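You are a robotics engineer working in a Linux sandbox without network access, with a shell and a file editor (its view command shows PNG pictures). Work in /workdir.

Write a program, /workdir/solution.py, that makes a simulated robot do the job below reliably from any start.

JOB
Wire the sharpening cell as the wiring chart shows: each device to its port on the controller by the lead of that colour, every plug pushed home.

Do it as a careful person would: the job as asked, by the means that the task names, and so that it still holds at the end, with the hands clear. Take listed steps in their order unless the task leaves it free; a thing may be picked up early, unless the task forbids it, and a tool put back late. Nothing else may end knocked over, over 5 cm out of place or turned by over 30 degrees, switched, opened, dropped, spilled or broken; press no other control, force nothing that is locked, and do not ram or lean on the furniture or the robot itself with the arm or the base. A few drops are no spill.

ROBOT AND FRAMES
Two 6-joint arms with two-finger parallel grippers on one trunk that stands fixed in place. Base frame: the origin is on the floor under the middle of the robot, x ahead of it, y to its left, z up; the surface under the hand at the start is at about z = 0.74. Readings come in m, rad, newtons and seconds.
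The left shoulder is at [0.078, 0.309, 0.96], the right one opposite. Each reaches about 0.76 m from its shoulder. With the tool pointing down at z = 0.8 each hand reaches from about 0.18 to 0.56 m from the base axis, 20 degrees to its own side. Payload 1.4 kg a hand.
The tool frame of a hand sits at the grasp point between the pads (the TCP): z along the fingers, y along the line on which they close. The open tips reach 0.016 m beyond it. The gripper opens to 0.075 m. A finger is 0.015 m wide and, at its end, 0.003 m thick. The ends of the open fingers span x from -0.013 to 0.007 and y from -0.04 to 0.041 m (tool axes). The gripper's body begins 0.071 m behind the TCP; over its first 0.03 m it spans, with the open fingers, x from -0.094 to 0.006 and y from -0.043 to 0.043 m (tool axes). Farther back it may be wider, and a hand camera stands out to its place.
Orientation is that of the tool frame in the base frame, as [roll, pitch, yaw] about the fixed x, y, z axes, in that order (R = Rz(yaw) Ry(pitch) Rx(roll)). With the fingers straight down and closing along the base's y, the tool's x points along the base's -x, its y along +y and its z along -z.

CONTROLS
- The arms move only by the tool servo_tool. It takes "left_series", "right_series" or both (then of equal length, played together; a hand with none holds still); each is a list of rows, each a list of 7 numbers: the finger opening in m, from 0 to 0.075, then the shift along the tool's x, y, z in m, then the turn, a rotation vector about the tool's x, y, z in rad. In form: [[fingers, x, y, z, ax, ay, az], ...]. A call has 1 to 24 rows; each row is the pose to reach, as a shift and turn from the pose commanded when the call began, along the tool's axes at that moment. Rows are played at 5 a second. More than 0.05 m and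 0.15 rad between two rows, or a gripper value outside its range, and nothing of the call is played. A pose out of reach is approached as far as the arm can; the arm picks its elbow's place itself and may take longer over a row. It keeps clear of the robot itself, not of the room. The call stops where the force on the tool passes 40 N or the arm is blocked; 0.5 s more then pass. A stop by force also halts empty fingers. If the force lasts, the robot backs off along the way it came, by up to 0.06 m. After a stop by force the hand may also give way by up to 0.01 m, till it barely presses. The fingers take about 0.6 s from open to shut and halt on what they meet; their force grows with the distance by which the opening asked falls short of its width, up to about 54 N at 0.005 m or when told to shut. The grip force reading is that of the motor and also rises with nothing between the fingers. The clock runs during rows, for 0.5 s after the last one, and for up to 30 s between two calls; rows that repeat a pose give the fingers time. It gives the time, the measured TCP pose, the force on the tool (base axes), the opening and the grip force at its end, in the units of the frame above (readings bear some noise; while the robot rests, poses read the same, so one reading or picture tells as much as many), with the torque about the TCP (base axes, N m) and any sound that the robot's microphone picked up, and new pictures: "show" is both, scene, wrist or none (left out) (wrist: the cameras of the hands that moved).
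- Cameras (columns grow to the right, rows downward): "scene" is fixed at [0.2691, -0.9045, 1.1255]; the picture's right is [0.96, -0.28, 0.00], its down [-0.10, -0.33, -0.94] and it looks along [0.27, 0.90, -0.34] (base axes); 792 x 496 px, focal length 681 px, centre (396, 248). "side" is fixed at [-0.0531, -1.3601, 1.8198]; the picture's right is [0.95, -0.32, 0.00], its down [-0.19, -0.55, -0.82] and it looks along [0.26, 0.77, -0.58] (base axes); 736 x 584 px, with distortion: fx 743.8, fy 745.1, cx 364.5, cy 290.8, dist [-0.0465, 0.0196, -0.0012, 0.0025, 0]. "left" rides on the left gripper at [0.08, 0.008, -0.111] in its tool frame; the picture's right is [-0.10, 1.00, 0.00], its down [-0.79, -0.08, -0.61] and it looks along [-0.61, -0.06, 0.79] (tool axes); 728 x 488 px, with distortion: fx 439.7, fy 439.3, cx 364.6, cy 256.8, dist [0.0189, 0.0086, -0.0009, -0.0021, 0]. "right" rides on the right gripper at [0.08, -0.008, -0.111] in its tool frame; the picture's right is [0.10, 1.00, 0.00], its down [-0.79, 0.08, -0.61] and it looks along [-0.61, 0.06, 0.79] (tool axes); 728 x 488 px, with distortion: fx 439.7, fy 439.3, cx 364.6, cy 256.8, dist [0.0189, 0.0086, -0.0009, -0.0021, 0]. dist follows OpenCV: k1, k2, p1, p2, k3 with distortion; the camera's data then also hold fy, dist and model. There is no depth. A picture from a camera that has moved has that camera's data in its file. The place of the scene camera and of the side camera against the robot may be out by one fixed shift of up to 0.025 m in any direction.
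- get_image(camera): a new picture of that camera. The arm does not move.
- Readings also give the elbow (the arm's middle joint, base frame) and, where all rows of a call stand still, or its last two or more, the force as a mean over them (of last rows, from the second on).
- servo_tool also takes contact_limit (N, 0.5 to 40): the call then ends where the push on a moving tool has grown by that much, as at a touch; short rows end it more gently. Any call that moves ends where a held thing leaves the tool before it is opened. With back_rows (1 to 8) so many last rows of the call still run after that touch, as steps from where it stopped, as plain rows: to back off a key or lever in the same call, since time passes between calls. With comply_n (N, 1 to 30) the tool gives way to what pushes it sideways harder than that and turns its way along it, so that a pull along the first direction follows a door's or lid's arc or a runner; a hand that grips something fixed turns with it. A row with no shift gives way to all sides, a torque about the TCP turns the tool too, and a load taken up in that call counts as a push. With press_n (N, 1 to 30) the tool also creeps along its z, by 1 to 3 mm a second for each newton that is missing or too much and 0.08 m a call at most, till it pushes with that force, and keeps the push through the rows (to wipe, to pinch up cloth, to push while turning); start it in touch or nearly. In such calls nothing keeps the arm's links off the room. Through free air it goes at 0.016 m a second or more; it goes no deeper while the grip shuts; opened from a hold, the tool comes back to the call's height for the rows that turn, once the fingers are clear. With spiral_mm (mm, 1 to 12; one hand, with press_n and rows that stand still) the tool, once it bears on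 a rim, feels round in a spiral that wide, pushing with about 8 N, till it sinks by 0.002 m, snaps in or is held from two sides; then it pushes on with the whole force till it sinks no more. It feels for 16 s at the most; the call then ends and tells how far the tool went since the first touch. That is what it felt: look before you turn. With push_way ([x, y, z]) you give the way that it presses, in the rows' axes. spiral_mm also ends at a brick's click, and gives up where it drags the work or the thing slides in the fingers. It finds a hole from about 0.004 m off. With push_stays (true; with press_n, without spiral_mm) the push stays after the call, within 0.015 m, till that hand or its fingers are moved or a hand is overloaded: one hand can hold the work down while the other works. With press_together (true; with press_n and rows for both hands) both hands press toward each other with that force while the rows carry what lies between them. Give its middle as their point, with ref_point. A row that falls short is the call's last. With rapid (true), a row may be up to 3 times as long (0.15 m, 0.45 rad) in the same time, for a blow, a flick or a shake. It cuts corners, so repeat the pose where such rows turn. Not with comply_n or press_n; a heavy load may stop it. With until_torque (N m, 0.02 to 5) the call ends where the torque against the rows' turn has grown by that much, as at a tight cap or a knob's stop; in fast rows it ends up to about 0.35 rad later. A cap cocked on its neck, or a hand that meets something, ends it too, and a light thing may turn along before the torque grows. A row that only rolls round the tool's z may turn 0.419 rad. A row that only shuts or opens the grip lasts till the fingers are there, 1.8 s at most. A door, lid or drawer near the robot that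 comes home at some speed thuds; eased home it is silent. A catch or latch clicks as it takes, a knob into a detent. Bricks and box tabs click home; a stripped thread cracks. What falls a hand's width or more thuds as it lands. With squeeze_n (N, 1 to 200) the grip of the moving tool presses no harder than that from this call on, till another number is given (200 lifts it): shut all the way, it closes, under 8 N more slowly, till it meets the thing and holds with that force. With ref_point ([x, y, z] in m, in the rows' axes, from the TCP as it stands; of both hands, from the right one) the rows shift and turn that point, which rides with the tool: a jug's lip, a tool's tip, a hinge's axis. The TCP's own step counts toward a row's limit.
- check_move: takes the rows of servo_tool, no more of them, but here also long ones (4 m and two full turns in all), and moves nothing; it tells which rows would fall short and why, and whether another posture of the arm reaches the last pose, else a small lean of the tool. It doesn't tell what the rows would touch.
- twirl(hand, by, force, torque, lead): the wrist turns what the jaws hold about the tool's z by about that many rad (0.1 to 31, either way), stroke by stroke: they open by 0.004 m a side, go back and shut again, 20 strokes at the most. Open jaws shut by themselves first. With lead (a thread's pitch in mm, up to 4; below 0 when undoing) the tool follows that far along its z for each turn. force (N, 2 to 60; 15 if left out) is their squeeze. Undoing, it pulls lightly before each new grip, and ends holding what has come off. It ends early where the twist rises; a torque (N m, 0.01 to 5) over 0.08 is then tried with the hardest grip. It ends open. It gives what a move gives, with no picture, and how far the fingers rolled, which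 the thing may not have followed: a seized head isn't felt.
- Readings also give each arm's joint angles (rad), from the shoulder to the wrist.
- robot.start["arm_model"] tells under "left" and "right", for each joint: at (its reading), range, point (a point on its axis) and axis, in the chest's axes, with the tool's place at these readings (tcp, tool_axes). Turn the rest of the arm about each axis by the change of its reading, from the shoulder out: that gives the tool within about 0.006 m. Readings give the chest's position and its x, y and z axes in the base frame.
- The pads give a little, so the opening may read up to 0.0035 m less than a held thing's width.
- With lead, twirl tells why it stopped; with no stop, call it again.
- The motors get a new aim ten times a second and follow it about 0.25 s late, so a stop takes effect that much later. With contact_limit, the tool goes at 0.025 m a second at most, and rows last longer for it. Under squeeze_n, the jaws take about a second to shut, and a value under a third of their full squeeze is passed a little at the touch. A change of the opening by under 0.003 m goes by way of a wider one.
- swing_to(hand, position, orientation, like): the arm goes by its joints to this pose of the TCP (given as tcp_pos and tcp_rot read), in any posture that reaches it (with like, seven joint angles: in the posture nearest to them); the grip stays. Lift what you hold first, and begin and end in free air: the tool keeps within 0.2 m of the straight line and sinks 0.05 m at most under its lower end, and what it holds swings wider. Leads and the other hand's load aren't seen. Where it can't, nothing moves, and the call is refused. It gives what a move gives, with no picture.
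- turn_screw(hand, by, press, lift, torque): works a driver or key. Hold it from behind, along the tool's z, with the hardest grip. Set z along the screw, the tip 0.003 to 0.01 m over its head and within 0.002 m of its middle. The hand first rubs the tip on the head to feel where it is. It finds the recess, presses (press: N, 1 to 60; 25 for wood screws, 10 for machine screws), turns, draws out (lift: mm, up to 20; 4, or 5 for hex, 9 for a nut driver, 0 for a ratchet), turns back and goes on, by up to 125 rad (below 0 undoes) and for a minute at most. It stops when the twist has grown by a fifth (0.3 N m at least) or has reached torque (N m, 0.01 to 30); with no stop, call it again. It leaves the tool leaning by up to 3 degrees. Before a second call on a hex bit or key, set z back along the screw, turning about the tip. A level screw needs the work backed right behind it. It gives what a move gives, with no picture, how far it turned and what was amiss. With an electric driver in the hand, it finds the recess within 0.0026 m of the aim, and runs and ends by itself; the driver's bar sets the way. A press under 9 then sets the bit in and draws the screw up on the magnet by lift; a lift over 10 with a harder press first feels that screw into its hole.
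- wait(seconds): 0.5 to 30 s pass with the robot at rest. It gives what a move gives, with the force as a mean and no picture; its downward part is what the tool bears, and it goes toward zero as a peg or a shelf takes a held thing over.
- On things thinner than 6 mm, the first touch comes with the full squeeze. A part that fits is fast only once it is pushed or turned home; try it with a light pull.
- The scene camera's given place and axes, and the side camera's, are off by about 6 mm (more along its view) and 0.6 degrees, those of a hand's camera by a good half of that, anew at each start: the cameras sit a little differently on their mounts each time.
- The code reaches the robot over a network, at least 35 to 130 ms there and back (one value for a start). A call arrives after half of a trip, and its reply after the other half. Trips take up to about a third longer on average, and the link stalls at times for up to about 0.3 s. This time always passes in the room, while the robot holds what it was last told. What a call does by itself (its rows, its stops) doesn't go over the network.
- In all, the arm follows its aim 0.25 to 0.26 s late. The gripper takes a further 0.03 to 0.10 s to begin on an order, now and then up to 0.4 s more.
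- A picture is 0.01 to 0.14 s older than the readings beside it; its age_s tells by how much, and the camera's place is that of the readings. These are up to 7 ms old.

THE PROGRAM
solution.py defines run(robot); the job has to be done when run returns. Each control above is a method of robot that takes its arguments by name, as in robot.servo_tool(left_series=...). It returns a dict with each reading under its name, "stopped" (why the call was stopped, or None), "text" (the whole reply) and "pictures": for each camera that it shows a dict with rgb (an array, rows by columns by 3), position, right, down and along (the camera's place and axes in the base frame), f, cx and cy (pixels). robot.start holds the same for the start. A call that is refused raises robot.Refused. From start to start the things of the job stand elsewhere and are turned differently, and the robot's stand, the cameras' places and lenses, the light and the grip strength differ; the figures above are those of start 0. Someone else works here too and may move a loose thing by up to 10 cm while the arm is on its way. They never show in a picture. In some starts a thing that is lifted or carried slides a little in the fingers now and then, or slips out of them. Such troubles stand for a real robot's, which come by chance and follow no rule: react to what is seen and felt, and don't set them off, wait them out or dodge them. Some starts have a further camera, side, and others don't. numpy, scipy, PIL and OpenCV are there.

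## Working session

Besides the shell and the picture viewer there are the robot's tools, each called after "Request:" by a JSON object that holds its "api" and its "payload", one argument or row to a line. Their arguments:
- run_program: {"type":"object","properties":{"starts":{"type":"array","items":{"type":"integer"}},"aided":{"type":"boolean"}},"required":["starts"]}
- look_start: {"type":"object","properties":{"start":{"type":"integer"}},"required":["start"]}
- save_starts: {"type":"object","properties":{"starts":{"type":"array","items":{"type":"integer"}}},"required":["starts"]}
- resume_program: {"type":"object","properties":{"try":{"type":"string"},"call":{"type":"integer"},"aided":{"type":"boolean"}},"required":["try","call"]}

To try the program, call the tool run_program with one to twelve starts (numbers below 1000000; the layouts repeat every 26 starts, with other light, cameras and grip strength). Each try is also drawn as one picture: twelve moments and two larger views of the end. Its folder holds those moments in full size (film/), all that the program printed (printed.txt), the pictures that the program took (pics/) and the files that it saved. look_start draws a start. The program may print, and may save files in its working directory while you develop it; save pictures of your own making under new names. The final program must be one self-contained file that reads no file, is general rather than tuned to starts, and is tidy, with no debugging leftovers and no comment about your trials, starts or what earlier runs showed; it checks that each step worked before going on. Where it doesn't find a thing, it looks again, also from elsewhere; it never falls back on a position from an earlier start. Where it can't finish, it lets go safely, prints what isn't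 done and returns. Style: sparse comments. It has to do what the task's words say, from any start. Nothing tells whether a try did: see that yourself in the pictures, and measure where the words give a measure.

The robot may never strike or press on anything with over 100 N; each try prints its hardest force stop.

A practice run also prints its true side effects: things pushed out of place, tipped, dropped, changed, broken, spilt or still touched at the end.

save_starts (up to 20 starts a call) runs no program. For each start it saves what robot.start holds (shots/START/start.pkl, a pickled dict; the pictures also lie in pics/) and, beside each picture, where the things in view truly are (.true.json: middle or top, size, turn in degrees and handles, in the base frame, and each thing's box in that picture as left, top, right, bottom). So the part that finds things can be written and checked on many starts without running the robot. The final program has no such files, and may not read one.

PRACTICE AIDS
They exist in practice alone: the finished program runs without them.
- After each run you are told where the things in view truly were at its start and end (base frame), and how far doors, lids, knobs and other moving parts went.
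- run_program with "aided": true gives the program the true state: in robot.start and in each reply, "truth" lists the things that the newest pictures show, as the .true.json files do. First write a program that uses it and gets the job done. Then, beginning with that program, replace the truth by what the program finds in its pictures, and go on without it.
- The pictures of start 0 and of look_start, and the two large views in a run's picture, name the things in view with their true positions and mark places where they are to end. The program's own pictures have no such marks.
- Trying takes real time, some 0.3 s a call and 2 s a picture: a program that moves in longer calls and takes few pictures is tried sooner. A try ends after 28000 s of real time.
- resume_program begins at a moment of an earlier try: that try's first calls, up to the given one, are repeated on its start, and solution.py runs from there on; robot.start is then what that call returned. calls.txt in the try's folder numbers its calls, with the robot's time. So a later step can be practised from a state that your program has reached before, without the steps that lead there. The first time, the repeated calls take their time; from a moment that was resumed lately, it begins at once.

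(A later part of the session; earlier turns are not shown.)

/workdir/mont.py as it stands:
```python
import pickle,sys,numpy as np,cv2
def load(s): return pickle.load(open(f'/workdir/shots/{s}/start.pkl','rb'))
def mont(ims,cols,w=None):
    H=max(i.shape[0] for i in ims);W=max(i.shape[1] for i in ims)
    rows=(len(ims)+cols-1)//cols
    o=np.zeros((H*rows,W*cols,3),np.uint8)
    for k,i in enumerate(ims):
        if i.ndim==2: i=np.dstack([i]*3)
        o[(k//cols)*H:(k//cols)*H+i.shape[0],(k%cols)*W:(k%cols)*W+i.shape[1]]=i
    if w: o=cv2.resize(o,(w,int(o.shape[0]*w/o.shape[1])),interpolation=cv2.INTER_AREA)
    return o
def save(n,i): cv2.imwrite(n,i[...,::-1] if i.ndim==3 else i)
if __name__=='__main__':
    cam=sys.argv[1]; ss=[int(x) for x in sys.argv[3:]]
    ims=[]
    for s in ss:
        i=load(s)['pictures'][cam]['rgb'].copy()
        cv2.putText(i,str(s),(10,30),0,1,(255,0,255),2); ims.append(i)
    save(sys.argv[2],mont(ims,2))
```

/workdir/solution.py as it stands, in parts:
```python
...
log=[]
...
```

Request:
{"api": "run_program", "payload": {
  "starts": [0],
  "aided": true
}}

```text
start 0: the program ran to its end; ended at 36 s after 22 calls; force stops 1, the hardest at 40 N; side effects: none; picture: runs/003_start0/film.png
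truly, at the start (base frame, m): blue lead middle [0.611, 0.245, 0.742]; blue plug middle [0.493, 0.282, 0.745], turned -73.0 degrees; blue plug middle [0.534, 0.148, 0.745], turned -73.0 degrees; yellow lead middle [0.556, 0.051, 0.743]; yellow plug middle [0.448, 0.116, 0.746], turned -87.0 degrees; yellow plug middle [0.455, -0.023, 0.746], turned -87.0 degrees; green lead middle [0.557, -0.129, 0.743]; green plug middle [0.448, -0.066, 0.746], turned -86.0 degrees; green plug middle [0.457, -0.206, 0.746], turned -86.0 degrees; red lead middle [0.613, -0.397, 0.743]; red plug middle [0.544, -0.294, 0.746], turned -112.0 degrees; red plug middle [0.492, -0.424, 0.746], turned -112.0 degrees; door lever middle [0.039, 0.572, 1.021], turned to -0.0 degrees (shut 0.0, open 40.0)
truly, at the end (base frame, m): blue lead middle [0.611, 0.245, 0.742]; blue plug middle [0.493, 0.282, 0.745], turned -73.0 degrees; blue plug middle [0.534, 0.148, 0.745], turned -73.0 degrees; yellow lead middle [0.556, 0.051, 0.743]; yellow plug middle [0.448, 0.116, 0.746], turned -87.0 degrees; yellow plug middle [0.455, -0.023, 0.746], turned -87.0 degrees; green lead middle [0.557, -0.129, 0.743]; green plug middle [0.448, -0.066, 0.746], turned -86.0 degrees; green plug middle [0.457, -0.206, 0.746], turned -86.0 degrees; red lead middle [0.613, -0.397, 0.743]; red plug middle [0.544, -0.294, 0.746], turned -112.0 degrees; red plug middle [0.492, -0.424, 0.746], turned -112.0 degrees; wiring chart middle [0.741, -0.093, 0.888], turned -90.0 degrees
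truly, parts that move: door lever turns from 0 (shut) to 40 (open) degrees: -0 at the start, -0 to -0 on the way, -0 at the end; socket switch turns from -7 (shut) to 7 (open) degrees: -7 at the start, -7 to -7 on the way, -7 at the end; second socket switch turns from -7 (shut) to 7 (open) degrees: 7 at the start, 7 to 7 on the way, 7 at the end
 0.742], [0.666, -0.362, 0.742], [0.564, -0.302, 0.746], [0.511, -0.432, 0.746]], 'top_z': 0.747}, {'name': 'red plug', 'centre': [0.544, -0.294, 0.746], 'size': [0.013, 0.013, 0.046], 'yaw': -112.0, 'tilt': 90, 'foot_top_z': [0.74, 0.753]}, {'name': 'red plug', 'centre': [0.492, -0.424, 0.746], 'size': [0.013, 0.013, 0.046], 'yaw': -112.0, 'tilt': 90, 'foot_top_z': [0.74, 0.753]}, {'name': 'door lever', 'centre': [0.039, 0.572, 1.021], 'handles': [[0.008, 0.494, 1.022]], 'moves': 'turns', 'axis': [0.0, -1.0, 0.0], 'pivot': [0.078, 0.552, 1.02], 'now': -0.0, 'shut_open': [0.0, 40.0]}, {'name': 'wiring chart', 'centre': [0.741, -0.093, 0.888], 'size': [0.42, 0.193, 0.295], 'yaw': -90.0, 'tilt': 0, 'foot_top_z': [0.74, 1.035]}]}
right 7 rows 0.78 s err [ 2.3 -6.  -2.9] [-0.2  0.2  1. ] None [-4.5, -2.3, -0.1]
right 1 rows 1.14 s err [ 7.9  0.6 10.2] [ 0.5 -1.2 -0.7] None [0.7, 0.0, 0.9]
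right 4 rows 0.64 s err [ -4.5  -0.8 -27.6] [-1.2  1.7 -0.2] None [0.1, -0.9, 0.2]
right 5 rows 1.46 s err [-4.5 -2.7  7. ] [-1.4  1.7  0.9] None [2.5, 2.3, -2.3]
right 5 rows 0.67 s err [ 1.1  1.4 -2.5] [ 1.6 -2.2 -0.3] None [0.4, -0.3, -0.2]
right 10 rows 1.87 s err [-3.7 -0.3  5.3] [-0.3  0.3 -1.8] None [0.0, 0.0, -1.1]
right 4 rows 1.43 s err [-6.1 -3.5 27.3] [-0.3  1.2  0.8] stopped in row 4 (right hand): the force on the tool passed its limit at 40 N (the readings are from after the stop); the commanded pose is now the measured one [-0.5, -0.2, -0.3]
right 3 rows 0.52 s err [1.7 0.2 1.2] [-0.8 -0.9 -1.3] None [-2.5, 1.6, -0.6]
right 6 rows 0.72 s err [ 3.9 -1.8 -0.2] [-0.4 -1.2  1.2] None [-4.0, 0.2, -1.1]
right 4 rows 1.38 s err [-10.9   4.5   7.1] [1.  2.2 0.1] None [-0.8, -0.2, 0.5]
right 7 rows 1.08 s err [  4.9   2.1 -20.9] [0.5 0.9 0.6] None [0.1, 0.3, -0.7]
left 9 rows 2.26 s err [0.3 1.4 4.1] [-0.1 -1.4 -0.5] None [-6.2, 0.2, -1.5]
left 5 rows 1.93 s err [-3.3  0.6  7. ] [-0.   1.5  0.3] None [0.1, -1.2, 1.3]
left 5 rows 0.93 s err [  3.4   0.5 -24.6] [0.  0.4 0.2] None [-0.4, 0.3, -1.4]
left 9 rows 1.74 s err [-2.1 -3.5  7.7] [ 0.3  0.9 -0.9] None [3.8, -2.0, 0.0]
left 5 rows 1.68 s err [-3.1 -1.4 11.9] [-0.3 -0.7  0.2] None [-0.9, 0.4, 0.2]
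left 7 rows 1.26 s err [-12.3  -8.9 -98.6] [23.   0.6  1.7] stopped in row 6 (left hand): the held thing left the tool; the commanded pose is now the measured one [-0.5, -1.3, -0.1]
right 10 rows 2.5 s err [ -0.2  -3.5 -10.1] [-2.4  1.   0.5] None [4.2, 1.4, 0.5]
dict_keys(['stopped', 'text', 'taken', 'truth', 'pictures'])
```

```bash
cd /workdir; ls -R | grep -v shots | head -80
```

```text
.:
mont.py
pics
runs
solution.py
start0
tmp

./pics:

./runs:
003_start0

./runs/003_start0:
calls.txt
film
film.png
log.pkl
pics
printed.txt
solution.py

./runs/003_start0/film:
00_0s.png
01_2s.png
02_2s.png
03_9s.png
04_15s.png
05_21s.png
06_21s.png
07_27s.png
08_33s.png
09_35s.png
10_35s.png
11_36s.png

./runs/003_start0/pics:
000_left.json
000_left.png
000_right.json
000_right.png
000_scene.json
000_scene.png
000_side.json
000_side.png
002_right.json
002_right.png
002_scene.json
002_scene.png
004_right.json
004_right.png
006_right.json
006_right.png
009_right.json
009_right.png
010_right.json
010_right.png
014_right.json
014_right.png
017_left.json
017_left.png
018_left.json
018_left.png
022_left.json
022_left.png
025_right.json
025_right.png
025_scene.json
025_scene.png
026_left.json
026_left.png
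027_side.json
027_side.png

0
1
10
11
12
13
```

```bash
cd /workdir; R=runs/003_start0; cat $R/calls.txt | cut -c1-150; cut -c1-700 $R/printed.txt | head -50; python3 - <<'E'
from mont import *
R='runs/003_start0/pics/'
save('tmp/a.png',mont([cv2.imread(R+n+'.png')[...,::-1] for n in ['002_right','004_right','006_right','010_right','014_right','018_left','022_left','025_right']],2))
E
```

```text
1 1.6 s servo_tool
2 2.5 s servo_tool
3 4.5 s servo_tool
4 5.5 s servo_tool
5 7.0 s servo_tool
6 8.6 s servo_tool
7 10.2 s servo_tool
8 12.8 s servo_tool
9 14.5 s servo_tool
10 15.8 s servo_tool
11 17.6 s servo_tool
12 19.0 s servo_tool
13 21.1 s servo_tool
14 23.6 s servo_tool
15 25.2 s servo_tool
16 26.9 s servo_tool
17 29.3 s servo_tool
18 30.9 s servo_tool
19 32.6 s servo_tool
20 35.2 s servo_tool
21 35.4 s get_image
22 35.5 s get_image
/workdir/runs/003_start0 ['.link', 'solution.py', 'printed.txt', 'pics']
[{'name': 'blue lead', 'centre': [0.611, 0.245, 0.742], 'corners': [[0.554, 0.154, 0.745], [0.658, 0.201, 0.742], [0.642, 0.299, 0.742], [0.513, 0.288, 0.745]], 'top_z': 0.745}, {'name': 'blue plug', 'centre': [0.493, 0.282, 0.745], 'size': [0.017, 0.01, 0.046], 'yaw': -73.0, 'tilt': 90, 'foot_top_z': [0.74, 0.75]}, {'name': 'blue plug', 'centre': [0.534, 0.148, 0.745], 'size': [0.017, 0.01, 0.046], 'yaw': -73.0, 'tilt': 90, 'foot_top_z': [0.74, 0.75]}, {'name': 'yellow lead', 'centre': [0.556, 0.051, 0.743], 'corners': [[0.478, -0.022, 0.746], [0.591, -0.004, 0.742], [0.6, 0.095, 0.742], [0.472, 0.117, 0.746]], 'top_z': 0.747}, {'name': 'yellow plug', 'centre': [0.448, 0.116, 0.746], 'size'
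right 5 rows 0.67 s err [-5.4  2.2  1.5] [ 0.3  0.4 -0.7] None [-3.4, -1.4, -0.9]
right 1 rows 1.45 s err [1.2 1.8 1.9] [ 0.4 -0.3  0.5] None [-4.1, -1.1, -0.9]
time_s: 2.5
left_tcp_pos: [0.2815, 0.4279, 0.9827]
left_tcp_rot: [-3.14, -0.019, -3.135]
left_wrist_force: [0.2, -0.2, 0.1]
left_wrist_torque: [0.01, 0.03, 0.01]
left_finger_gap: 0.0752
left_finger_force: 0.0
left_joint angles: [-0.445, 0.103, 0.0, 1.71, 1.347, 1.578, -0.438]
left_elbow: [0.1015, 0.3208, 1.2243]
right_tcp_pos: [0.4212, -0.1982, 0.9319]
right_tcp_rot: [3.134, 0.005, -3.133]
right_wrist_force: [-4.1, -1.1, -0.9]
right_wrist_torque: [0.03, 0.02, -0.07]
right_finger_gap: 0.0751
right_finger_force: 0.0
right_joint angles: [0.244, 0.576, 0.0, 1.269, 1.288, 1.566, 0.237]
right_elbow: [0.2204, -0.2625, 1.1817]
right joints allow a turn about the tool's z of: [1.745, -2.269]
chest position: [0.0001, 0.0001, 0.96]
chest axes: [[1.0, 0.0, 0.0], [0.0, 1.0, 0.0], [0.0, 0.0, 1.0]]
{'stopped': None, 'time_s': 2.5, 'left_tcp_pos': [0.2815, 0.4279, 0.9827], 'left_tcp_rot': [-3.14, -0.019, -3.135], 'left_wrist_force': [0.2, -0.2, 0.1], 'left_wrist_torque': [0.01, 0.03, 0.01], 'left_finger_gap': 0.0752, 'left_finger_force': 0.0, 'left_joint angles': [-0.445, 0.103, 0.0, 1.71, 1.347, 1.578, -0.438], 'left_elbow': [0.1015, 0.3208, 1.2243], 'right_tcp_pos': [0.4212, -0.1982, 0.9319], 'right_tcp_rot': [3.134, 0.005, -3.133], 'right_wrist_force': [-4.1, -1.1, -0.9], 'right_wrist_torque': [0.03, 0.02, -0.07], 'right_finger_gap': 0.0751, 'right_finger_force': 0.0, 'right_joint angles': [0.244, 0.576, 0.0, 1.269, 1.288, 1.566, 0.237], 'right_elbow': [0.2204, -0.2625, 1.1817], "rig
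right 7 rows 0.78 s err [ 2.3 -6.  -2.9] [-0.2  0.2  1. ] None [-4.5, -2.3, -0.1]
right 1 rows 1.14 s err [ 7.9  0.6 10.2] [ 0.5 -1.2 -0.7] None [0.7, 0.0, 0.9]
right 4 rows 0.64 s err [ -4.5  -0.8 -27.6] [-1.2  1.7 -0.2] None [0.1, -0.9, 0.2]
right 5 rows 1.46 s err [-4.5 -2.7  7. ] [-1.4  1.7  0.9] None [2.5, 2.3, -2.3]
right 5 rows 0.67 s err [ 1.1  1.4 -2.5] [ 1.6 -2.2 -0.3] None [0.4, -0.3, -0.2]
right 10 rows 1.87 s err [-3.7 -0.3  5.3] [-0.3  0.3 -1.8] None [0.0, 0.0, -1.1]
right 4 rows 1.43 s err [-6.1 -3.5 27.3] [-0.3  1.2  0.8] stopped in row 4 (right hand): the force on the tool passed its limit at 40 N (the readings are from after the stop); the commanded pose is now the measured one [-0.5, -0.2, -0.3]
right 3 rows 0.52 s err [1.7 0.2 1.2] [-0.8 -0.9 -1.3] None [-2.5, 1.6, -0.6]
right 6 rows 0.72 s err [ 3.9 -1.8 -0.2] [-0.4 -1.2  1.2] None [-4.0, 0.2, -1.1]
right 4 rows 1.38 s err [-10.9   4.5   7.1] [1.  2.2 0.1] None [-0.8, -0.2, 0.5]
right 7 rows 1.08 s err [  4.9   2.1 -20.9] [0.5 0.9 0.6] None [0.1, 0.3, -0.7]
left 9 rows 2.26 s err [0.3 1.4 4.1] [-0.1 -1.4 -0.5] None [-6.2, 0.2, -1.5]
left 5 rows 1.93 s err [-3.3  0.6  7. ] [-0.   1.5  0.3] None [0.1, -1.2, 1.3]
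left 5 rows 0.93 s err [  3.4   0.5 -24.6] [0.  0.4 0.2] None [-0.4, 0.3, -1.4]
left 9 rows 1.74 s err [-2.1 -3.5  7.7] [ 0.3  0.9 -0.9] None [3.8, -2.0, 0.0]
left 5 rows 1.68 s err [-3.1 -1.4 11.9] [-0.3 -0.7  0.2] None [-0.9, 0.4, 0.2]
left 7 rows 1.26 s err [-12.3  -8.9 -98.6] [23.   0.6  1.7] stopped in row 6 (left hand): the held thing left the tool; the commanded pose is now the measured one [-0.5, -1.3, -0.1]
right 10 rows 2.5 s err [ -0.2  -3.5 -10.1] [-2.4  1.   0.5] None [4.2, 1.4, 0.5]
dict_keys(['stopped', 'text', 'taken', 'truth', 'pictures'])
```

View /workdir/tmp/a.png

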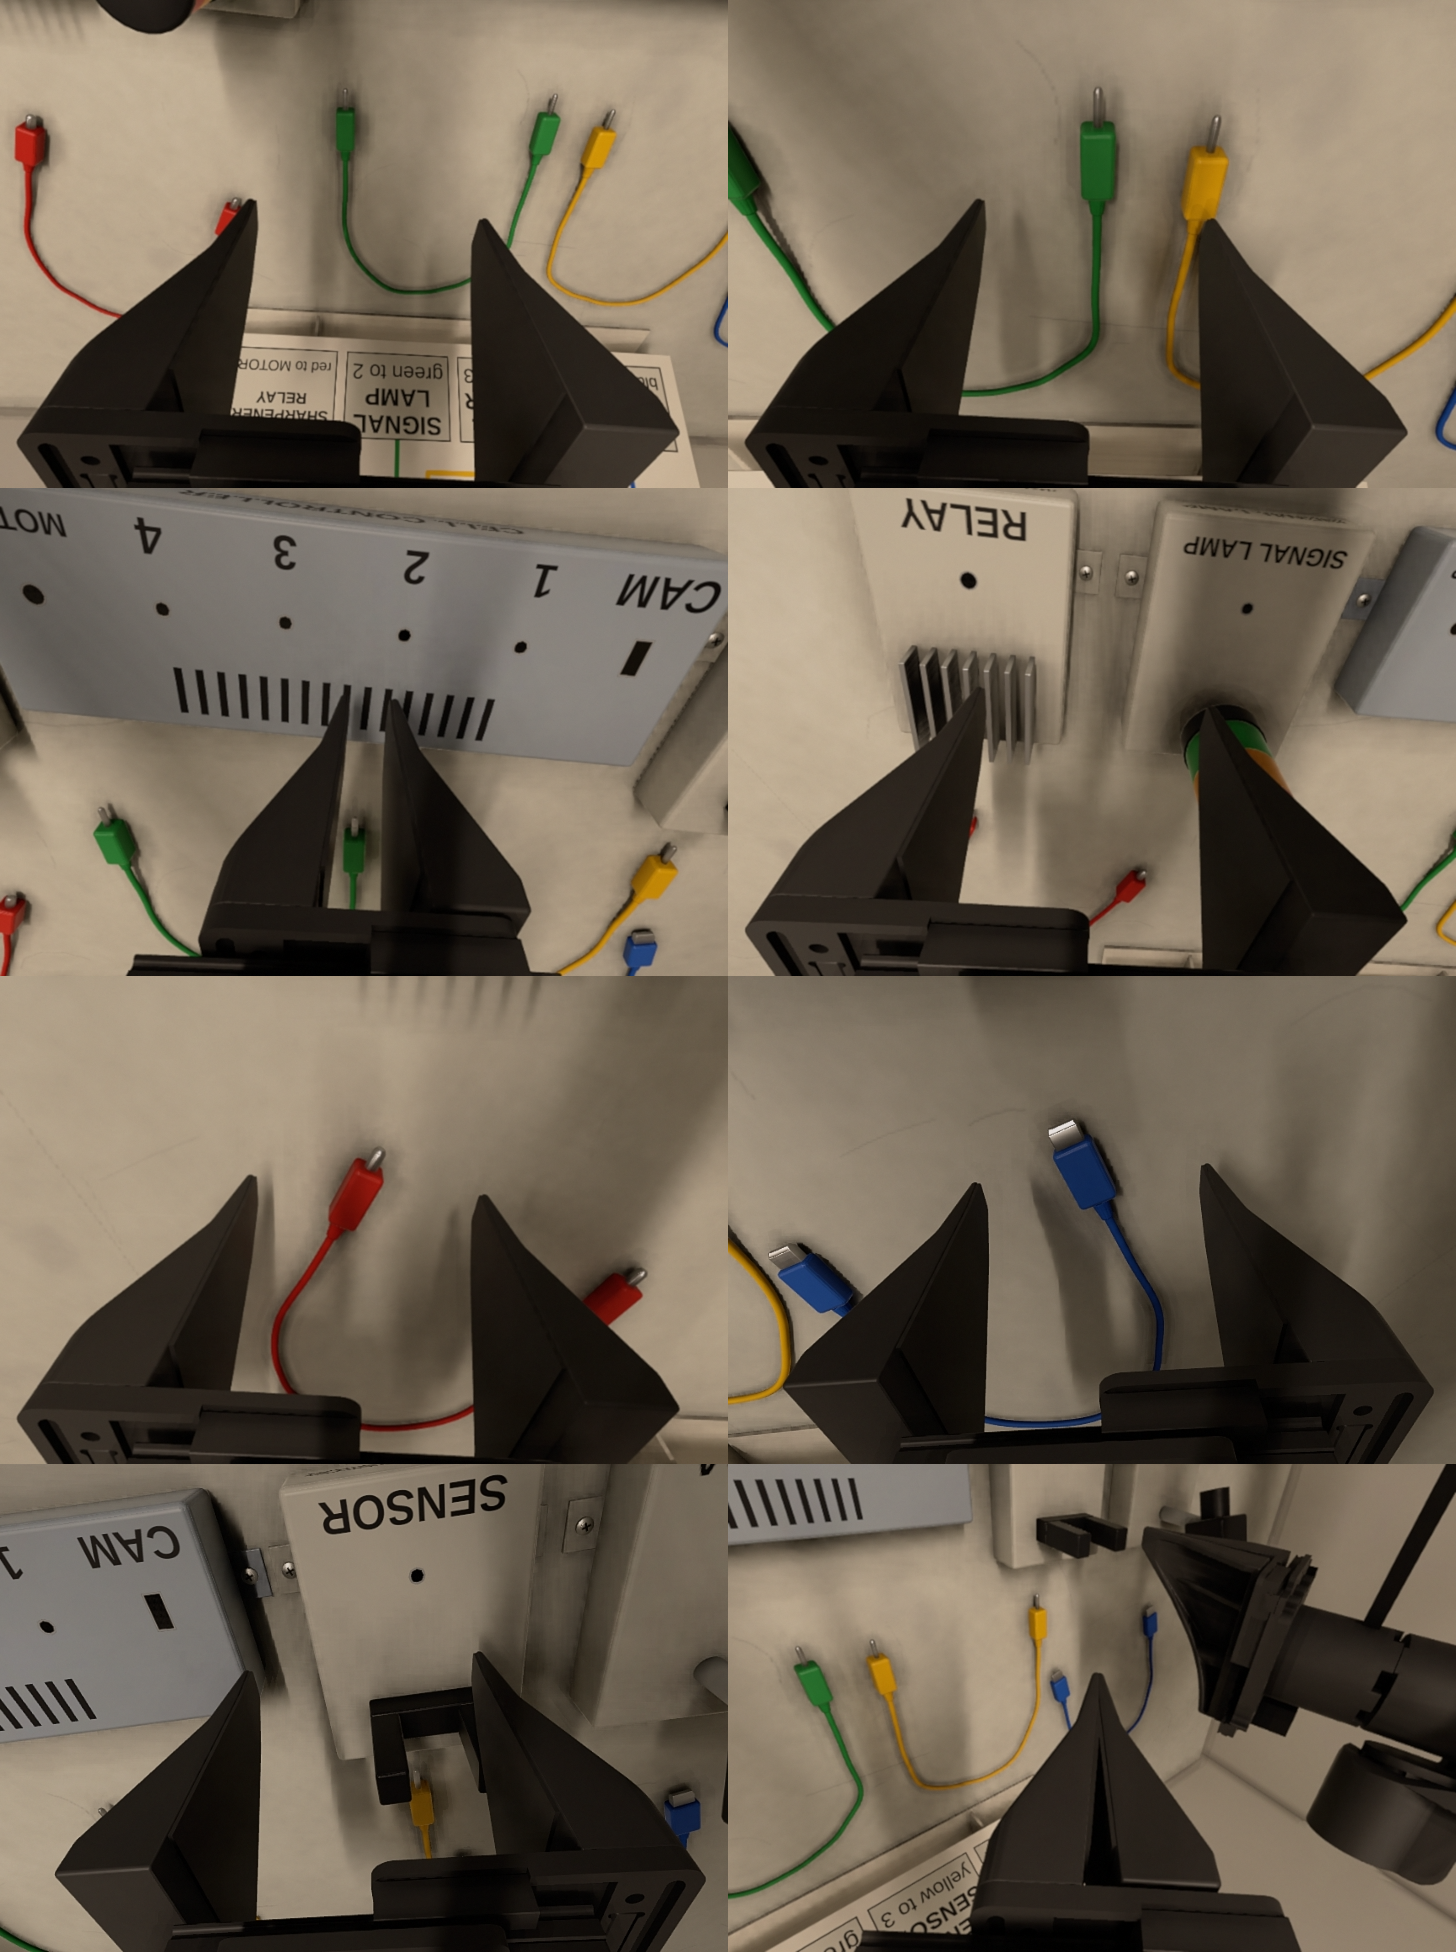

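```bash
cd /workdir; mkdir -p src; cat > src/a_kin.py <<'E'
import numpy as np
import cv2
from scipy.spatial.transform import Rotation as Rot

JOINTS = [0, 1, 3, 4, 5, 6]
DOWN = np.diag([-1.0, 1.0, -1.0])
EX, EY, EZ = np.eye(3)


def unit(v):
    v = np.asarray(v, float)
    return v / (np.linalg.norm(v) + 1e-12)


def rot(w):
    return cv2.Rodrigues(np.asarray(w, float).reshape(3))[0]


def rotvec(R):
    return Rot.from_matrix(R).as_rotvec()


def frame(R, p):
    T = np.eye(4)
    T[:3, :3], T[:3, 3] = R, p
    return T


def inv(T):
    return frame(T[:3, :3].T, -T[:3, :3].T @ T[:3, 3])


def apply(T, p):
    return np.asarray(p, float) @ T[:3, :3].T + T[:3, 3]


def wrap(a):
    return (a + np.pi) % (2 * np.pi) - np.pi


class Chain:
    """Kinematics of one arm in the base frame."""

    def __init__(self, model, chest):
        self.q0 = np.array(model['at'])[JOINTS]
        self.lo, self.hi = np.array(model['range'])[JOINTS].T
        self.point = np.array(model['point'])[JOINTS] + chest
        self.axis = np.array([unit(a) for a in np.array(model['axis'])[JOINTS]])
        u, _, vt = np.linalg.svd(np.array(model['tool_axes']).T)
        self.T0 = frame(u @ vt, np.array(model['tcp']) + chest)

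    def links(self, q):
        R, p = np.eye(3), np.zeros(3)
        points, axes = np.zeros((6, 3)), np.zeros((6, 3))
        for i in range(6):
            points[i], axes[i] = R @ self.point[i] + p, R @ self.axis[i]
            R = R @ rot(self.axis[i] * (q[i] - self.q0[i]))
            p = points[i] - R @ self.point[i]
        return frame(R, p) @ self.T0, points, axes

    def fk(self, q):
        return self.links(q)[0]

    def jacobian(self, q):
        T, points, axes = self.links(q)
        return T, np.vstack([np.cross(axes, T[:3, 3] - points).T, axes.T])

    def refine(self, T, q, steps=20):
        q = np.array(q, float)
        for _ in range(steps):
            Tq, J = self.jacobian(q)
            e = np.r_[T[:3, 3] - Tq[:3, 3], rotvec(T[:3, :3] @ Tq[:3, :3].T)]
            if np.abs(e).max() < 2e-6:
                break
            dq = np.linalg.solve(J.T @ J + 1e-7 * np.eye(6), J.T @ e)
            q += dq * min(1.0, 0.4 / (np.abs(dq).max() + 1e-9))
        return q
E
cat > build.py <<'E'
import sys
open('/workdir/solution.py','w').write('\n\n'.join(open(f).read().rstrip('\n')+'\n' for f in sys.argv[1:]))
E
python3 - <<'E'
import sys; sys.path.insert(0,'src')
from a_kin import *
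import pickle
np.set_printoptions(precision=4,suppress=True,linewidth=160)
d=pickle.load(open('shots/0/start.pkl','rb')); log=pickle.load(open('runs/003_start0/log.pkl','rb'))
for h in ['right','left']:
    c=Chain(d['arm_model'][h],np.array([0,0,.96]))
    for r in log[:20:2]:
        q=np.array(r[h+'_joint angles'])[JOINTS]; T=c.fk(q)
        Tm=frame(Rot.from_euler('xyz',r[h+'_tcp_rot']).as_matrix(),r[h+'_tcp_pos'])
        print(h,(T[:3,3]-Tm[:3,3])*1000,rotvec(T[:3,:3]@Tm[:3,:3].T), c.refine(Tm,q)-q)
    T,P,A=c.links(np.array([0,0,np.pi/2,np.pi/2,np.pi/2,0])); print(T,P,A,sep='\n')
for s in [1,2]:
    d=pickle.load(open(f'shots/{s}/start.pkl','rb'))
    c=Chain(d['arm_model']['right'],np.array([0,0,.96]))
    T,P,A=c.links(np.array([0,0,np.pi/2,np.pi/2,np.pi/2,0])); print(T,P,sep='\n')
    for cam in ['left','right']:
        p=d['pictures'][cam]; Tm=frame(Rot.from_euler('xyz',d[cam+'_tcp_rot']).as_matrix(),d[cam+'_tcp_pos'])
        print(inv(Tm)@frame(np.c_[p['right'],p['down'],p['along']],p['position']),p['f'],p['cx'],p['cy'],p['dist'],p['rgb'].shape)
E
```

```text
right [ 0.5864 -0.2999  0.2597] [ 0.     -0.002  -0.0004] [ 0.0009  0.      0.0014  0.0006 -0.0005  0.0005]
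right [ 0.2369 -0.2567 -0.1342] [ 0.0001 -0.002  -0.0006] [ 0.0004  0.0019 -0.0038  0.0038 -0.0009 -0.0002]
right [-0.0002 -0.6004 -0.4811] [-0.0003  0.0012 -0.0027] [ 0.0014  0.0004 -0.0028  0.0013  0.0003 -0.0013]
right [-0.1937 -0.1747  0.0206] [-0.0012  0.0005 -0.    ] [-0.0002 -0.      0.0001 -0.0012 -0.0007 -0.0002]
right [-0.2573 -0.1054 -0.0504] [-0.0005  0.0015 -0.0006] [ 0.0002 -0.0006  0.0002 -0.0011 -0.0006 -0.0004]
right [-0.1267 -0.1513  0.0744] [-0.0008 -0.0002  0.0024] [-0.0001  0.0014 -0.0022  0.0012 -0.0007  0.0024]
right [-0.2244 -0.2652  0.1678] [0.0003 0.0013 0.0004] [ 0.0007 -0.0004  0.0012 -0.002   0.0003  0.0011]
right [ 0.2931  0.0183 -0.0591] [ 0.0002 -0.0016 -0.0006] [ 0.0001  0.0005 -0.0007  0.0019  0.0002 -0.0005]
right [ 0.1931 -0.1817 -0.3591] [ 0.0001  0.0004 -0.0006] [ 0.0005 -0.0014  0.0008  0.0002  0.0001 -0.0001]
right [-0.0069 -0.0817 -0.2591] [ 0.0001  0.0004 -0.0006] [ 0.0003 -0.0004 -0.0005  0.0005  0.0002 -0.0003]
[[-1.      0.      0.      0.281 ]
 [ 0.      1.     -0.0001 -0.3   ]
 [-0.     -0.0001 -1.      1.0437]
 [ 0.      0.      0.      1.    ]]
[[ 0.06   -0.3     0.9191]
 [ 0.08   -0.3     0.96  ]
 [ 0.08   -0.2999  1.224 ]
 [ 0.325  -0.2999  1.284 ]
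 [ 0.3645 -0.3     1.21  ]
 [ 0.325  -0.3     1.1747]]
[[ 0.      0.      1.    ]
 [ 0.      1.      0.    ]
 [ 0.      1.      0.    ]
 [ 0.      1.      0.    ]
 [-1.      0.      0.    ]
 [ 0.     -0.0001 -1.    ]]
left [ 0.1969 -0.1496  0.1345] [0.0004 0.0007 0.0004] [-0.001  -0.0009  0.0014 -0.001  -0.0006 -0.0014]
left [ 0.1969 -0.1496  0.0345] [0.0004 0.0007 0.0004] [-0.001  -0.0009  0.001  -0.0006 -0.0006 -0.0014]
left [ 0.1969 -0.1496  0.0345] [0.0004 0.0007 0.0004] [-0.001  -0.0009  0.001  -0.0006 -0.0006 -0.0014]
left [ 0.1969 -0.1496  0.0345] [0.0004 0.0007 0.0004] [-0.001  -0.0009  0.001  -0.0006 -0.0006 -0.0014]
left [ 0.1969 -0.1496  0.0345] [0.0004 0.0007 0.0004] [-0.001  -0.0009  0.001  -0.0006 -0.0006 -0.0014]
left [ 0.1969 -0.1496  0.0345] [0.0004 0.0007 0.0004] [-0.001  -0.0009  0.001  -0.0006 -0.0006 -0.0014]
left [ 0.1969 -0.1496  0.0345] [0.0004 0.0007 0.0004] [-0.001  -0.0009  0.001  -0.0006 -0.0006 -0.0014]
left [-0.5331 -0.0895 -0.4514] [ 0.0018  0.0014 -0.0016] [-0.001   0.     -0.0022  0.0008 -0.0017  0.0006]
left [ 0.0828 -0.1453  0.1364] [-0.0011 -0.0005 -0.0013] [-0.0001  0.0003  0.0002  0.0005  0.0006  0.0012]
left [ 0.0562 -0.2193 -0.2816] [-0.0001  0.0003 -0.0013] [-0.0005 -0.0015  0.0008  0.0002  0.0004  0.0008]
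[[-1.     -0.      0.      0.281 ]
 [-0.      1.      0.0001  0.3   ]
 [-0.      0.0001 -1.      1.0437]
 [ 0.      0.      0.      1.    ]]
[[0.06   0.3    0.9191]
 [0.08   0.2999 0.96  ]
 [0.08   0.3    1.224 ]
 [0.325  0.2999 1.284 ]
 [0.3645 0.3    1.21  ]
 [0.325  0.3001 1.1747]]
[[ 0.      0.     -1.    ]
 [-0.0001  1.      0.    ]
 [-0.0001  1.     -0.    ]
 [-0.0001  1.     -0.    ]
 [ 1.      0.      0.0001]
 [-0.     -0.      1.    ]]
[[-1.      0.0001 -0.0001  0.281 ]
 [ 0.0001  1.     -0.0001 -0.3001]
 [ 0.0001 -0.0001 -1.      1.0437]
 [ 0.      0.      0.      1.    ]]
[[ 0.06   -0.3     0.9191]
 [ 0.08   -0.3     0.96  ]
 [ 0.08   -0.3     1.224 ]
 [ 0.325  -0.3     1.284 ]
 [ 0.3645 -0.3     1.2099]
 [ 0.325  -0.3     1.1747]]
[[-0.0982 -0.7866 -0.6096  0.0809]
 [ 0.9951 -0.077  -0.0608  0.0081]
 [ 0.0009 -0.6127  0.7904 -0.111 ]
 [ 0.      0.      0.      1.    ]] 439.7 364.6 256.8 [ 0.0189  0.0086 -0.0009 -0.0021  0.    ] (488, 728, 3)
[[ 0.0965 -0.7872 -0.6091  0.0799]
 [ 0.9953  0.0769  0.0583 -0.007 ]
 [ 0.0009 -0.6119  0.791  -0.1106]
 [ 0.      0.      0.      1.    ]] 439.7 364.6 256.8 [ 0.0189  0.0086 -0.0009 -0.0021  0.    ] (488, 728, 3)
[[-1.      0.0001 -0.0001  0.281 ]
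 [ 0.0001  1.     -0.     -0.3   ]
 [ 0.0001 -0.     -1.      1.0437]
 [ 0.      0.      0.      1.    ]]
[[ 0.06   -0.3     0.9191]
 [ 0.08   -0.2999  0.96  ]
 [ 0.08   -0.3     1.224 ]
 [ 0.325  -0.3     1.284 ]
 [ 0.3645 -0.3     1.21  ]
 [ 0.325  -0.3     1.1747]]
[[-0.0977 -0.7871 -0.6091  0.08  ]
 [ 0.9953 -0.0765 -0.0608  0.008 ]
 [ 0.0013 -0.6121  0.7907 -0.1115]
 [ 0.      0.      0.      1.    ]] 439.7 364.6 256.8 [ 0.0189  0.0086 -0.0009 -0.0021  0.    ] (488, 728, 3)
[[ 0.0971 -0.7862 -0.6103  0.0811]
 [ 0.9952  0.0782  0.0577 -0.0082]
 [ 0.0023 -0.613   0.7901 -0.1106]
 [ 0.      0.      0.      1.    ]] 439.7 364.6 256.8 [ 0.0189  0.0086 -0.0009 -0.0021  0.    ] (488, 728, 3)
```

```bash
cd /workdir; cat > src/x_id.py <<'E'
import pickle
def ori(yaw=0,lean=0,side=0):
    return rot(EZ*np.radians(yaw))@rot(EX*np.radians(side))@rot(-EY*np.radians(lean))@DOWN
def meas(r,h): return frame(Rot.from_euler('xyz',r[h+'_tcp_rot']).as_matrix(),r[h+'_tcp_pos'])
def run(robot):
    log=[]
    h='right'
    ch=Chain(robot.start['arm_model'][h],np.array([0,0,.96]))
    S={'cmd':ch.fk(ch.q0),'q':ch.q0.copy()}
    def go(T,show='none',tag=None,hold=0):
        D=inv(S['cmd'])@T; d=D[:3,3]; w=rotvec(D[:3,:3])
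        n=int(max(1,np.ceil(np.linalg.norm(d)/.03),np.ceil(np.linalg.norm(w)/.13)))
        rows=[[.075,*(d*k/n),*(w*k/n)] for k in range(1,n+1)]
        rows+=[rows[-1]]*hold
        r=robot.servo_tool(**{h+'_series':rows},show=show)
        S['cmd']=T; S['q']=ch.refine(T,S['q'])
        r['cmd']=T; r['qc']=S['q'].copy(); r['tag']=tag
        for p in r.get('pictures',{}).values(): p['rgb']=cv2.cvtColor(p['rgb'],cv2.COLOR_RGB2GRAY)
        log.append(r)
    go(frame(ori(0,0),[.30,-.06,.95]))
    go(frame(ori(0,15),[.30,-.06,.88]))
    q0=S['q'].copy()
    for j in range(6):
        st=[.005,.008,.008,.012,.012,.012][j]
        for k in list(range(1,8))+list(range(6,-8,-1))+list(range(-6,1)):
            q=q0.copy(); q[j]+=k*st
            go(ch.fk(q),'wrist',(j,k))
    for k in range(3):
        r=robot.wait(seconds=2); r['cmd']=S['cmd']; r['qc']=S['q']; r['tag']=('w',k); log.append(r)
    pickle.dump(log,open('log.pkl','wb'))
E
python3 build.py src/a_kin.py src/x_id.py
```

```text
(no output)
```

Request:
{"api": "run_program", "payload": {
  "starts": [0]
}}

```text
start 0: the program ran to its end; ended at 154 s after 173 calls; force stops 0; side effects: none; picture: runs/004_start0/film.png
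truly, at the start (base frame, m): blue lead middle [0.611, 0.245, 0.742]; blue plug middle [0.493, 0.282, 0.745], turned -73.0 degrees; blue plug middle [0.534, 0.148, 0.745], turned -73.0 degrees; yellow lead middle [0.556, 0.051, 0.743]; yellow plug middle [0.448, 0.116, 0.746], turned -87.0 degrees; yellow plug middle [0.455, -0.023, 0.746], turned -87.0 degrees; green lead middle [0.557, -0.129, 0.743]; green plug middle [0.448, -0.066, 0.746], turned -86.0 degrees; green plug middle [0.457, -0.206, 0.746], turned -86.0 degrees; red lead middle [0.613, -0.397, 0.743]; red plug middle [0.544, -0.294, 0.746], turned -112.0 degrees; red plug middle [0.492, -0.424, 0.746], turned -112.0 degrees; door lever middle [0.039, 0.572, 1.021], turned to -0.0 degrees (shut 0.0, open 40.0)
truly, at the end (base frame, m): blue lead middle [0.611, 0.245, 0.742]; blue plug middle [0.493, 0.282, 0.745], turned -73.0 degrees; blue plug middle [0.534, 0.148, 0.745], turned -73.0 degrees; yellow lead middle [0.556, 0.051, 0.743]; yellow plug middle [0.448, 0.116, 0.746], turned -87.0 degrees; yellow plug middle [0.455, -0.023, 0.746], turned -87.0 degrees; green lead middle [0.557, -0.129, 0.743]; green plug middle [0.448, -0.066, 0.746], turned -86.0 degrees; green plug middle [0.457, -0.206, 0.746], turned -86.0 degrees; red lead middle [0.613, -0.397, 0.743]; red plug middle [0.544, -0.294, 0.746], turned -112.0 degrees; red plug middle [0.492, -0.424, 0.746], turned -112.0 degrees; door lever middle [0.039, 0.572, 1.021], turned to -0.0 degrees (shut 0.0, open 40.0); wiring chart middle [0.741, -0.093, 0.888], turned -90.0 degrees
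truly, parts that move: door lever turns from 0 (shut) to 40 (open) degrees: -0 at the start, -0 to -0 on the way, -0 at the end
```

```bash
ls /workdir/runs; python3 -c "import matplotlib; print(matplotlib.__version__)"; df -h /workdir
```

```text
003_start0
004_start0
Filesystem      Size  Used Avail Use% Mounted on
/dev/vda        252G  1.8G   80G   3% /Traceback (most recent call last):
  File "<string>", line 1, in <module>
    import matplotlib; print(matplotlib.__version__)
    ^^^^^^^^^^^^^^^^^
ModuleNotFoundError: No module named 'matplotlib'
```

```bash
cd /workdir; cat >> mont.py <<'E'
def plot(series,w=500,h=330,title='',xl=None,yl=None,lines=True):
    im=np.full((h,w,3),255,np.uint8)
    X=np.concatenate([s[0] for s in series]);Y=np.concatenate([s[1] for s in series])
    x0,x1=xl or (X.min(),X.max());y0,y1=yl or (Y.min(),Y.max())
    f=lambda x,y:(int(40+(x-x0)/(x1-x0+1e-12)*(w-50)),int(h-20-(y-y0)/(y1-y0+1e-12)*(h-45)))
    cols=[(220,0,0),(0,150,0),(0,0,220),(200,120,0),(160,0,160),(0,150,150),(0,0,0)]
    if y0<0<y1: cv2.line(im,f(x0,0),f(x1,0),(190,190,190))
    if x0<0<x1: cv2.line(im,f(0,y0),f(0,y1),(190,190,190))
    for k,(x,y) in enumerate(series):
        p=[f(a,b) for a,b in zip(x,y)]
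        for a in p: cv2.circle(im,a,2,cols[k%7],-1)
        if lines:
            for a,b in zip(p,p[1:]): cv2.line(im,a,b,cols[k%7],1,cv2.LINE_AA)
    for t,p in [(title,(50,14)),(f'{y1:.3g}',(0,28)),(f'{y0:.3g}',(0,h-20)),(f'{x0:.3g}',(40,h-4)),(f'{x1:.3g}',(w-45,h-4))]: cv2.putText(im,t,p,0,.42,(0,0,0),1,cv2.LINE_AA)
    return im
E
cat > tmp/an1.py <<'E'
import sys; sys.path[:0]=['src','.']
from a_kin import *
from mont import *
np.set_printoptions(precision=4,suppress=True,linewidth=160)
d=load(0); log=pickle.load(open('runs/004_start0/log.pkl','rb'))
c=Chain(d['arm_model']['right'],np.array([0,0,.96]))
ims=[]
for j in range(6):
    L=[r for r in log if r['tag'] and r['tag'][0]==j]
    qc=np.array([r['qc'] for r in L]); qm=np.array([np.array(r['right_joint angles'])[JOINTS] for r in L])
    ims.append(plot([(qc[:,j]-qc[-1,j],qm[:,k]-qc[-1,k]) for k in range(6)],title=f'joint {j}'))
    print(j,np.array([r['right_wrist_force'] for r in L])[[6,20]].ravel())
ims.append(cv2.resize(np.dstack([log[5]['pictures']['right']['rgb']]*3),(492,330)))
save('tmp/a.png',mont(ims,3))
for r in log[-4:]: print(np.array(r['right_joint angles'])[JOINTS]-r['qc'],r['right_tcp_pos'])
E
python3 tmp/an1.py
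```

```text
0 [ 2.6  1.6  1.   0.   2.3 -0.6]
1 [-0.9  0.   1.3  0.6  1.3 -0.4]
2 [ 0.1  1.3  1.9 -1.3 -3.   0. ]
3 [-0.4  0.6 -0.6 -0.3 -0.9  0.7]
4 [ 0.7  0.   0.9 -0.2  1.   0.7]
5 [-0.2  0.5  1.  -0.9 -1.   1. ]
[-0.0025 -0.0101 -0.0066  0.005  -0.008  -0.0152] [0.3008, -0.0593, 0.8847]
[-0.0025 -0.0101 -0.0066  0.005  -0.008  -0.0122] [0.3008, -0.0591, 0.8847]
[-0.0025 -0.0101 -0.0066  0.005  -0.008  -0.0122] [0.3007, -0.0591, 0.8846]
[-0.0025 -0.0091 -0.0066  0.005  -0.008  -0.0122] [0.3007, -0.0592, 0.8845]
```

View /workdir/tmp/a.png

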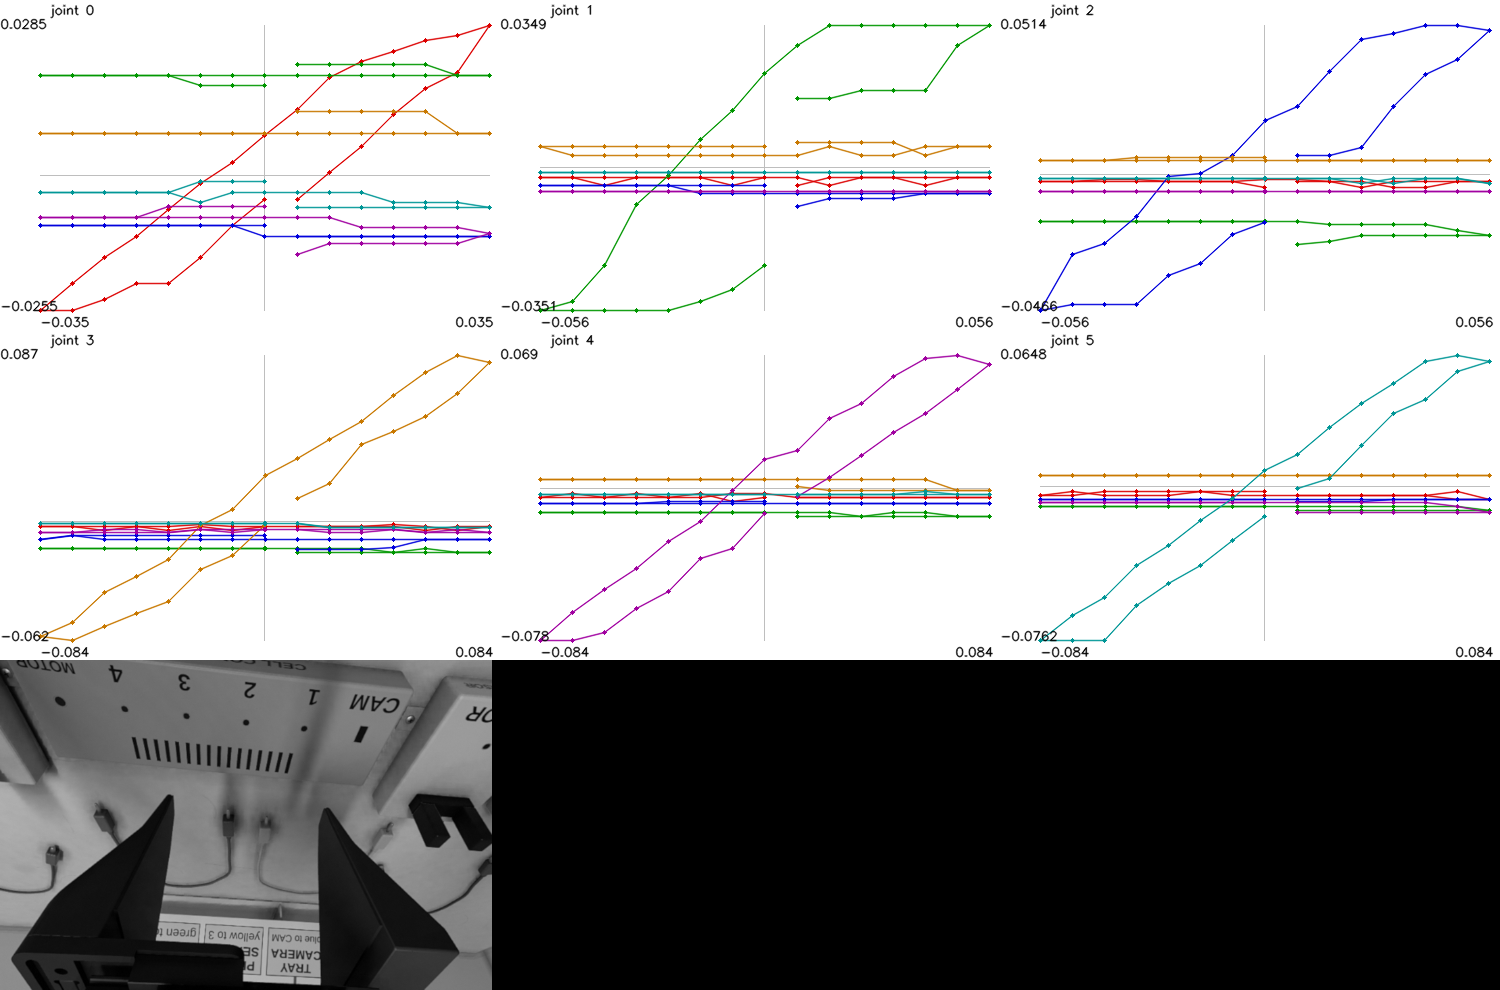

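```bash
cd /workdir; cat > tmp/rect.py <<'E'
import sys; sys.path[:0]=['src','.']
from a_kin import *
from mont import *
def K_(p): return np.array([[p['f'],0,p['cx']],[0,p.get('fy',p['f']),p['cy']],[0,0,1.]]),np.array(p.get('dist',np.zeros(5)),float)
def T_(p):
    u,_,vt=np.linalg.svd(np.c_[p['right'],p['down'],p['along']]); return frame(u@vt,p['position'])
def proj(p,P,T=None):
    K,D=K_(p); Pc=apply(inv(T_(p) if T is None else T),P).reshape(-1,3)
    return cv2.projectPoints(Pc,np.zeros(3),np.zeros(3),K,D)[0].reshape(-1,2)
def rect(p,z,x0,x1,y0,y1,res,T=None):
    xs=np.arange(x1,x0,-res); ys=np.arange(y1,y0,-res)
    X,Y=np.meshgrid(xs,ys,indexing='ij'); uv=proj(p,np.c_[X.ravel(),Y.ravel(),np.full(X.size,z)],T).reshape(*X.shape,2).astype(np.float32)
    return cv2.remap(p['rgb'],uv[...,0],uv[...,1],cv2.INTER_CUBIC)
if __name__=='__main__':
    ims=[]
    for s in [0,1,2,3,4,5,8,12,20,24,18,23]:
        p=load(s)['pictures']['scene']; i=rect(p,.765,.2,.55,-.5,.5,.0012); cv2.putText(i,str(s),(10,30),0,1,(255,0,255),2); ims.append(i)
    save('tmp/a.png',mont(ims,2))
E
python3 tmp/rect.py
```

```text
(no output)
```

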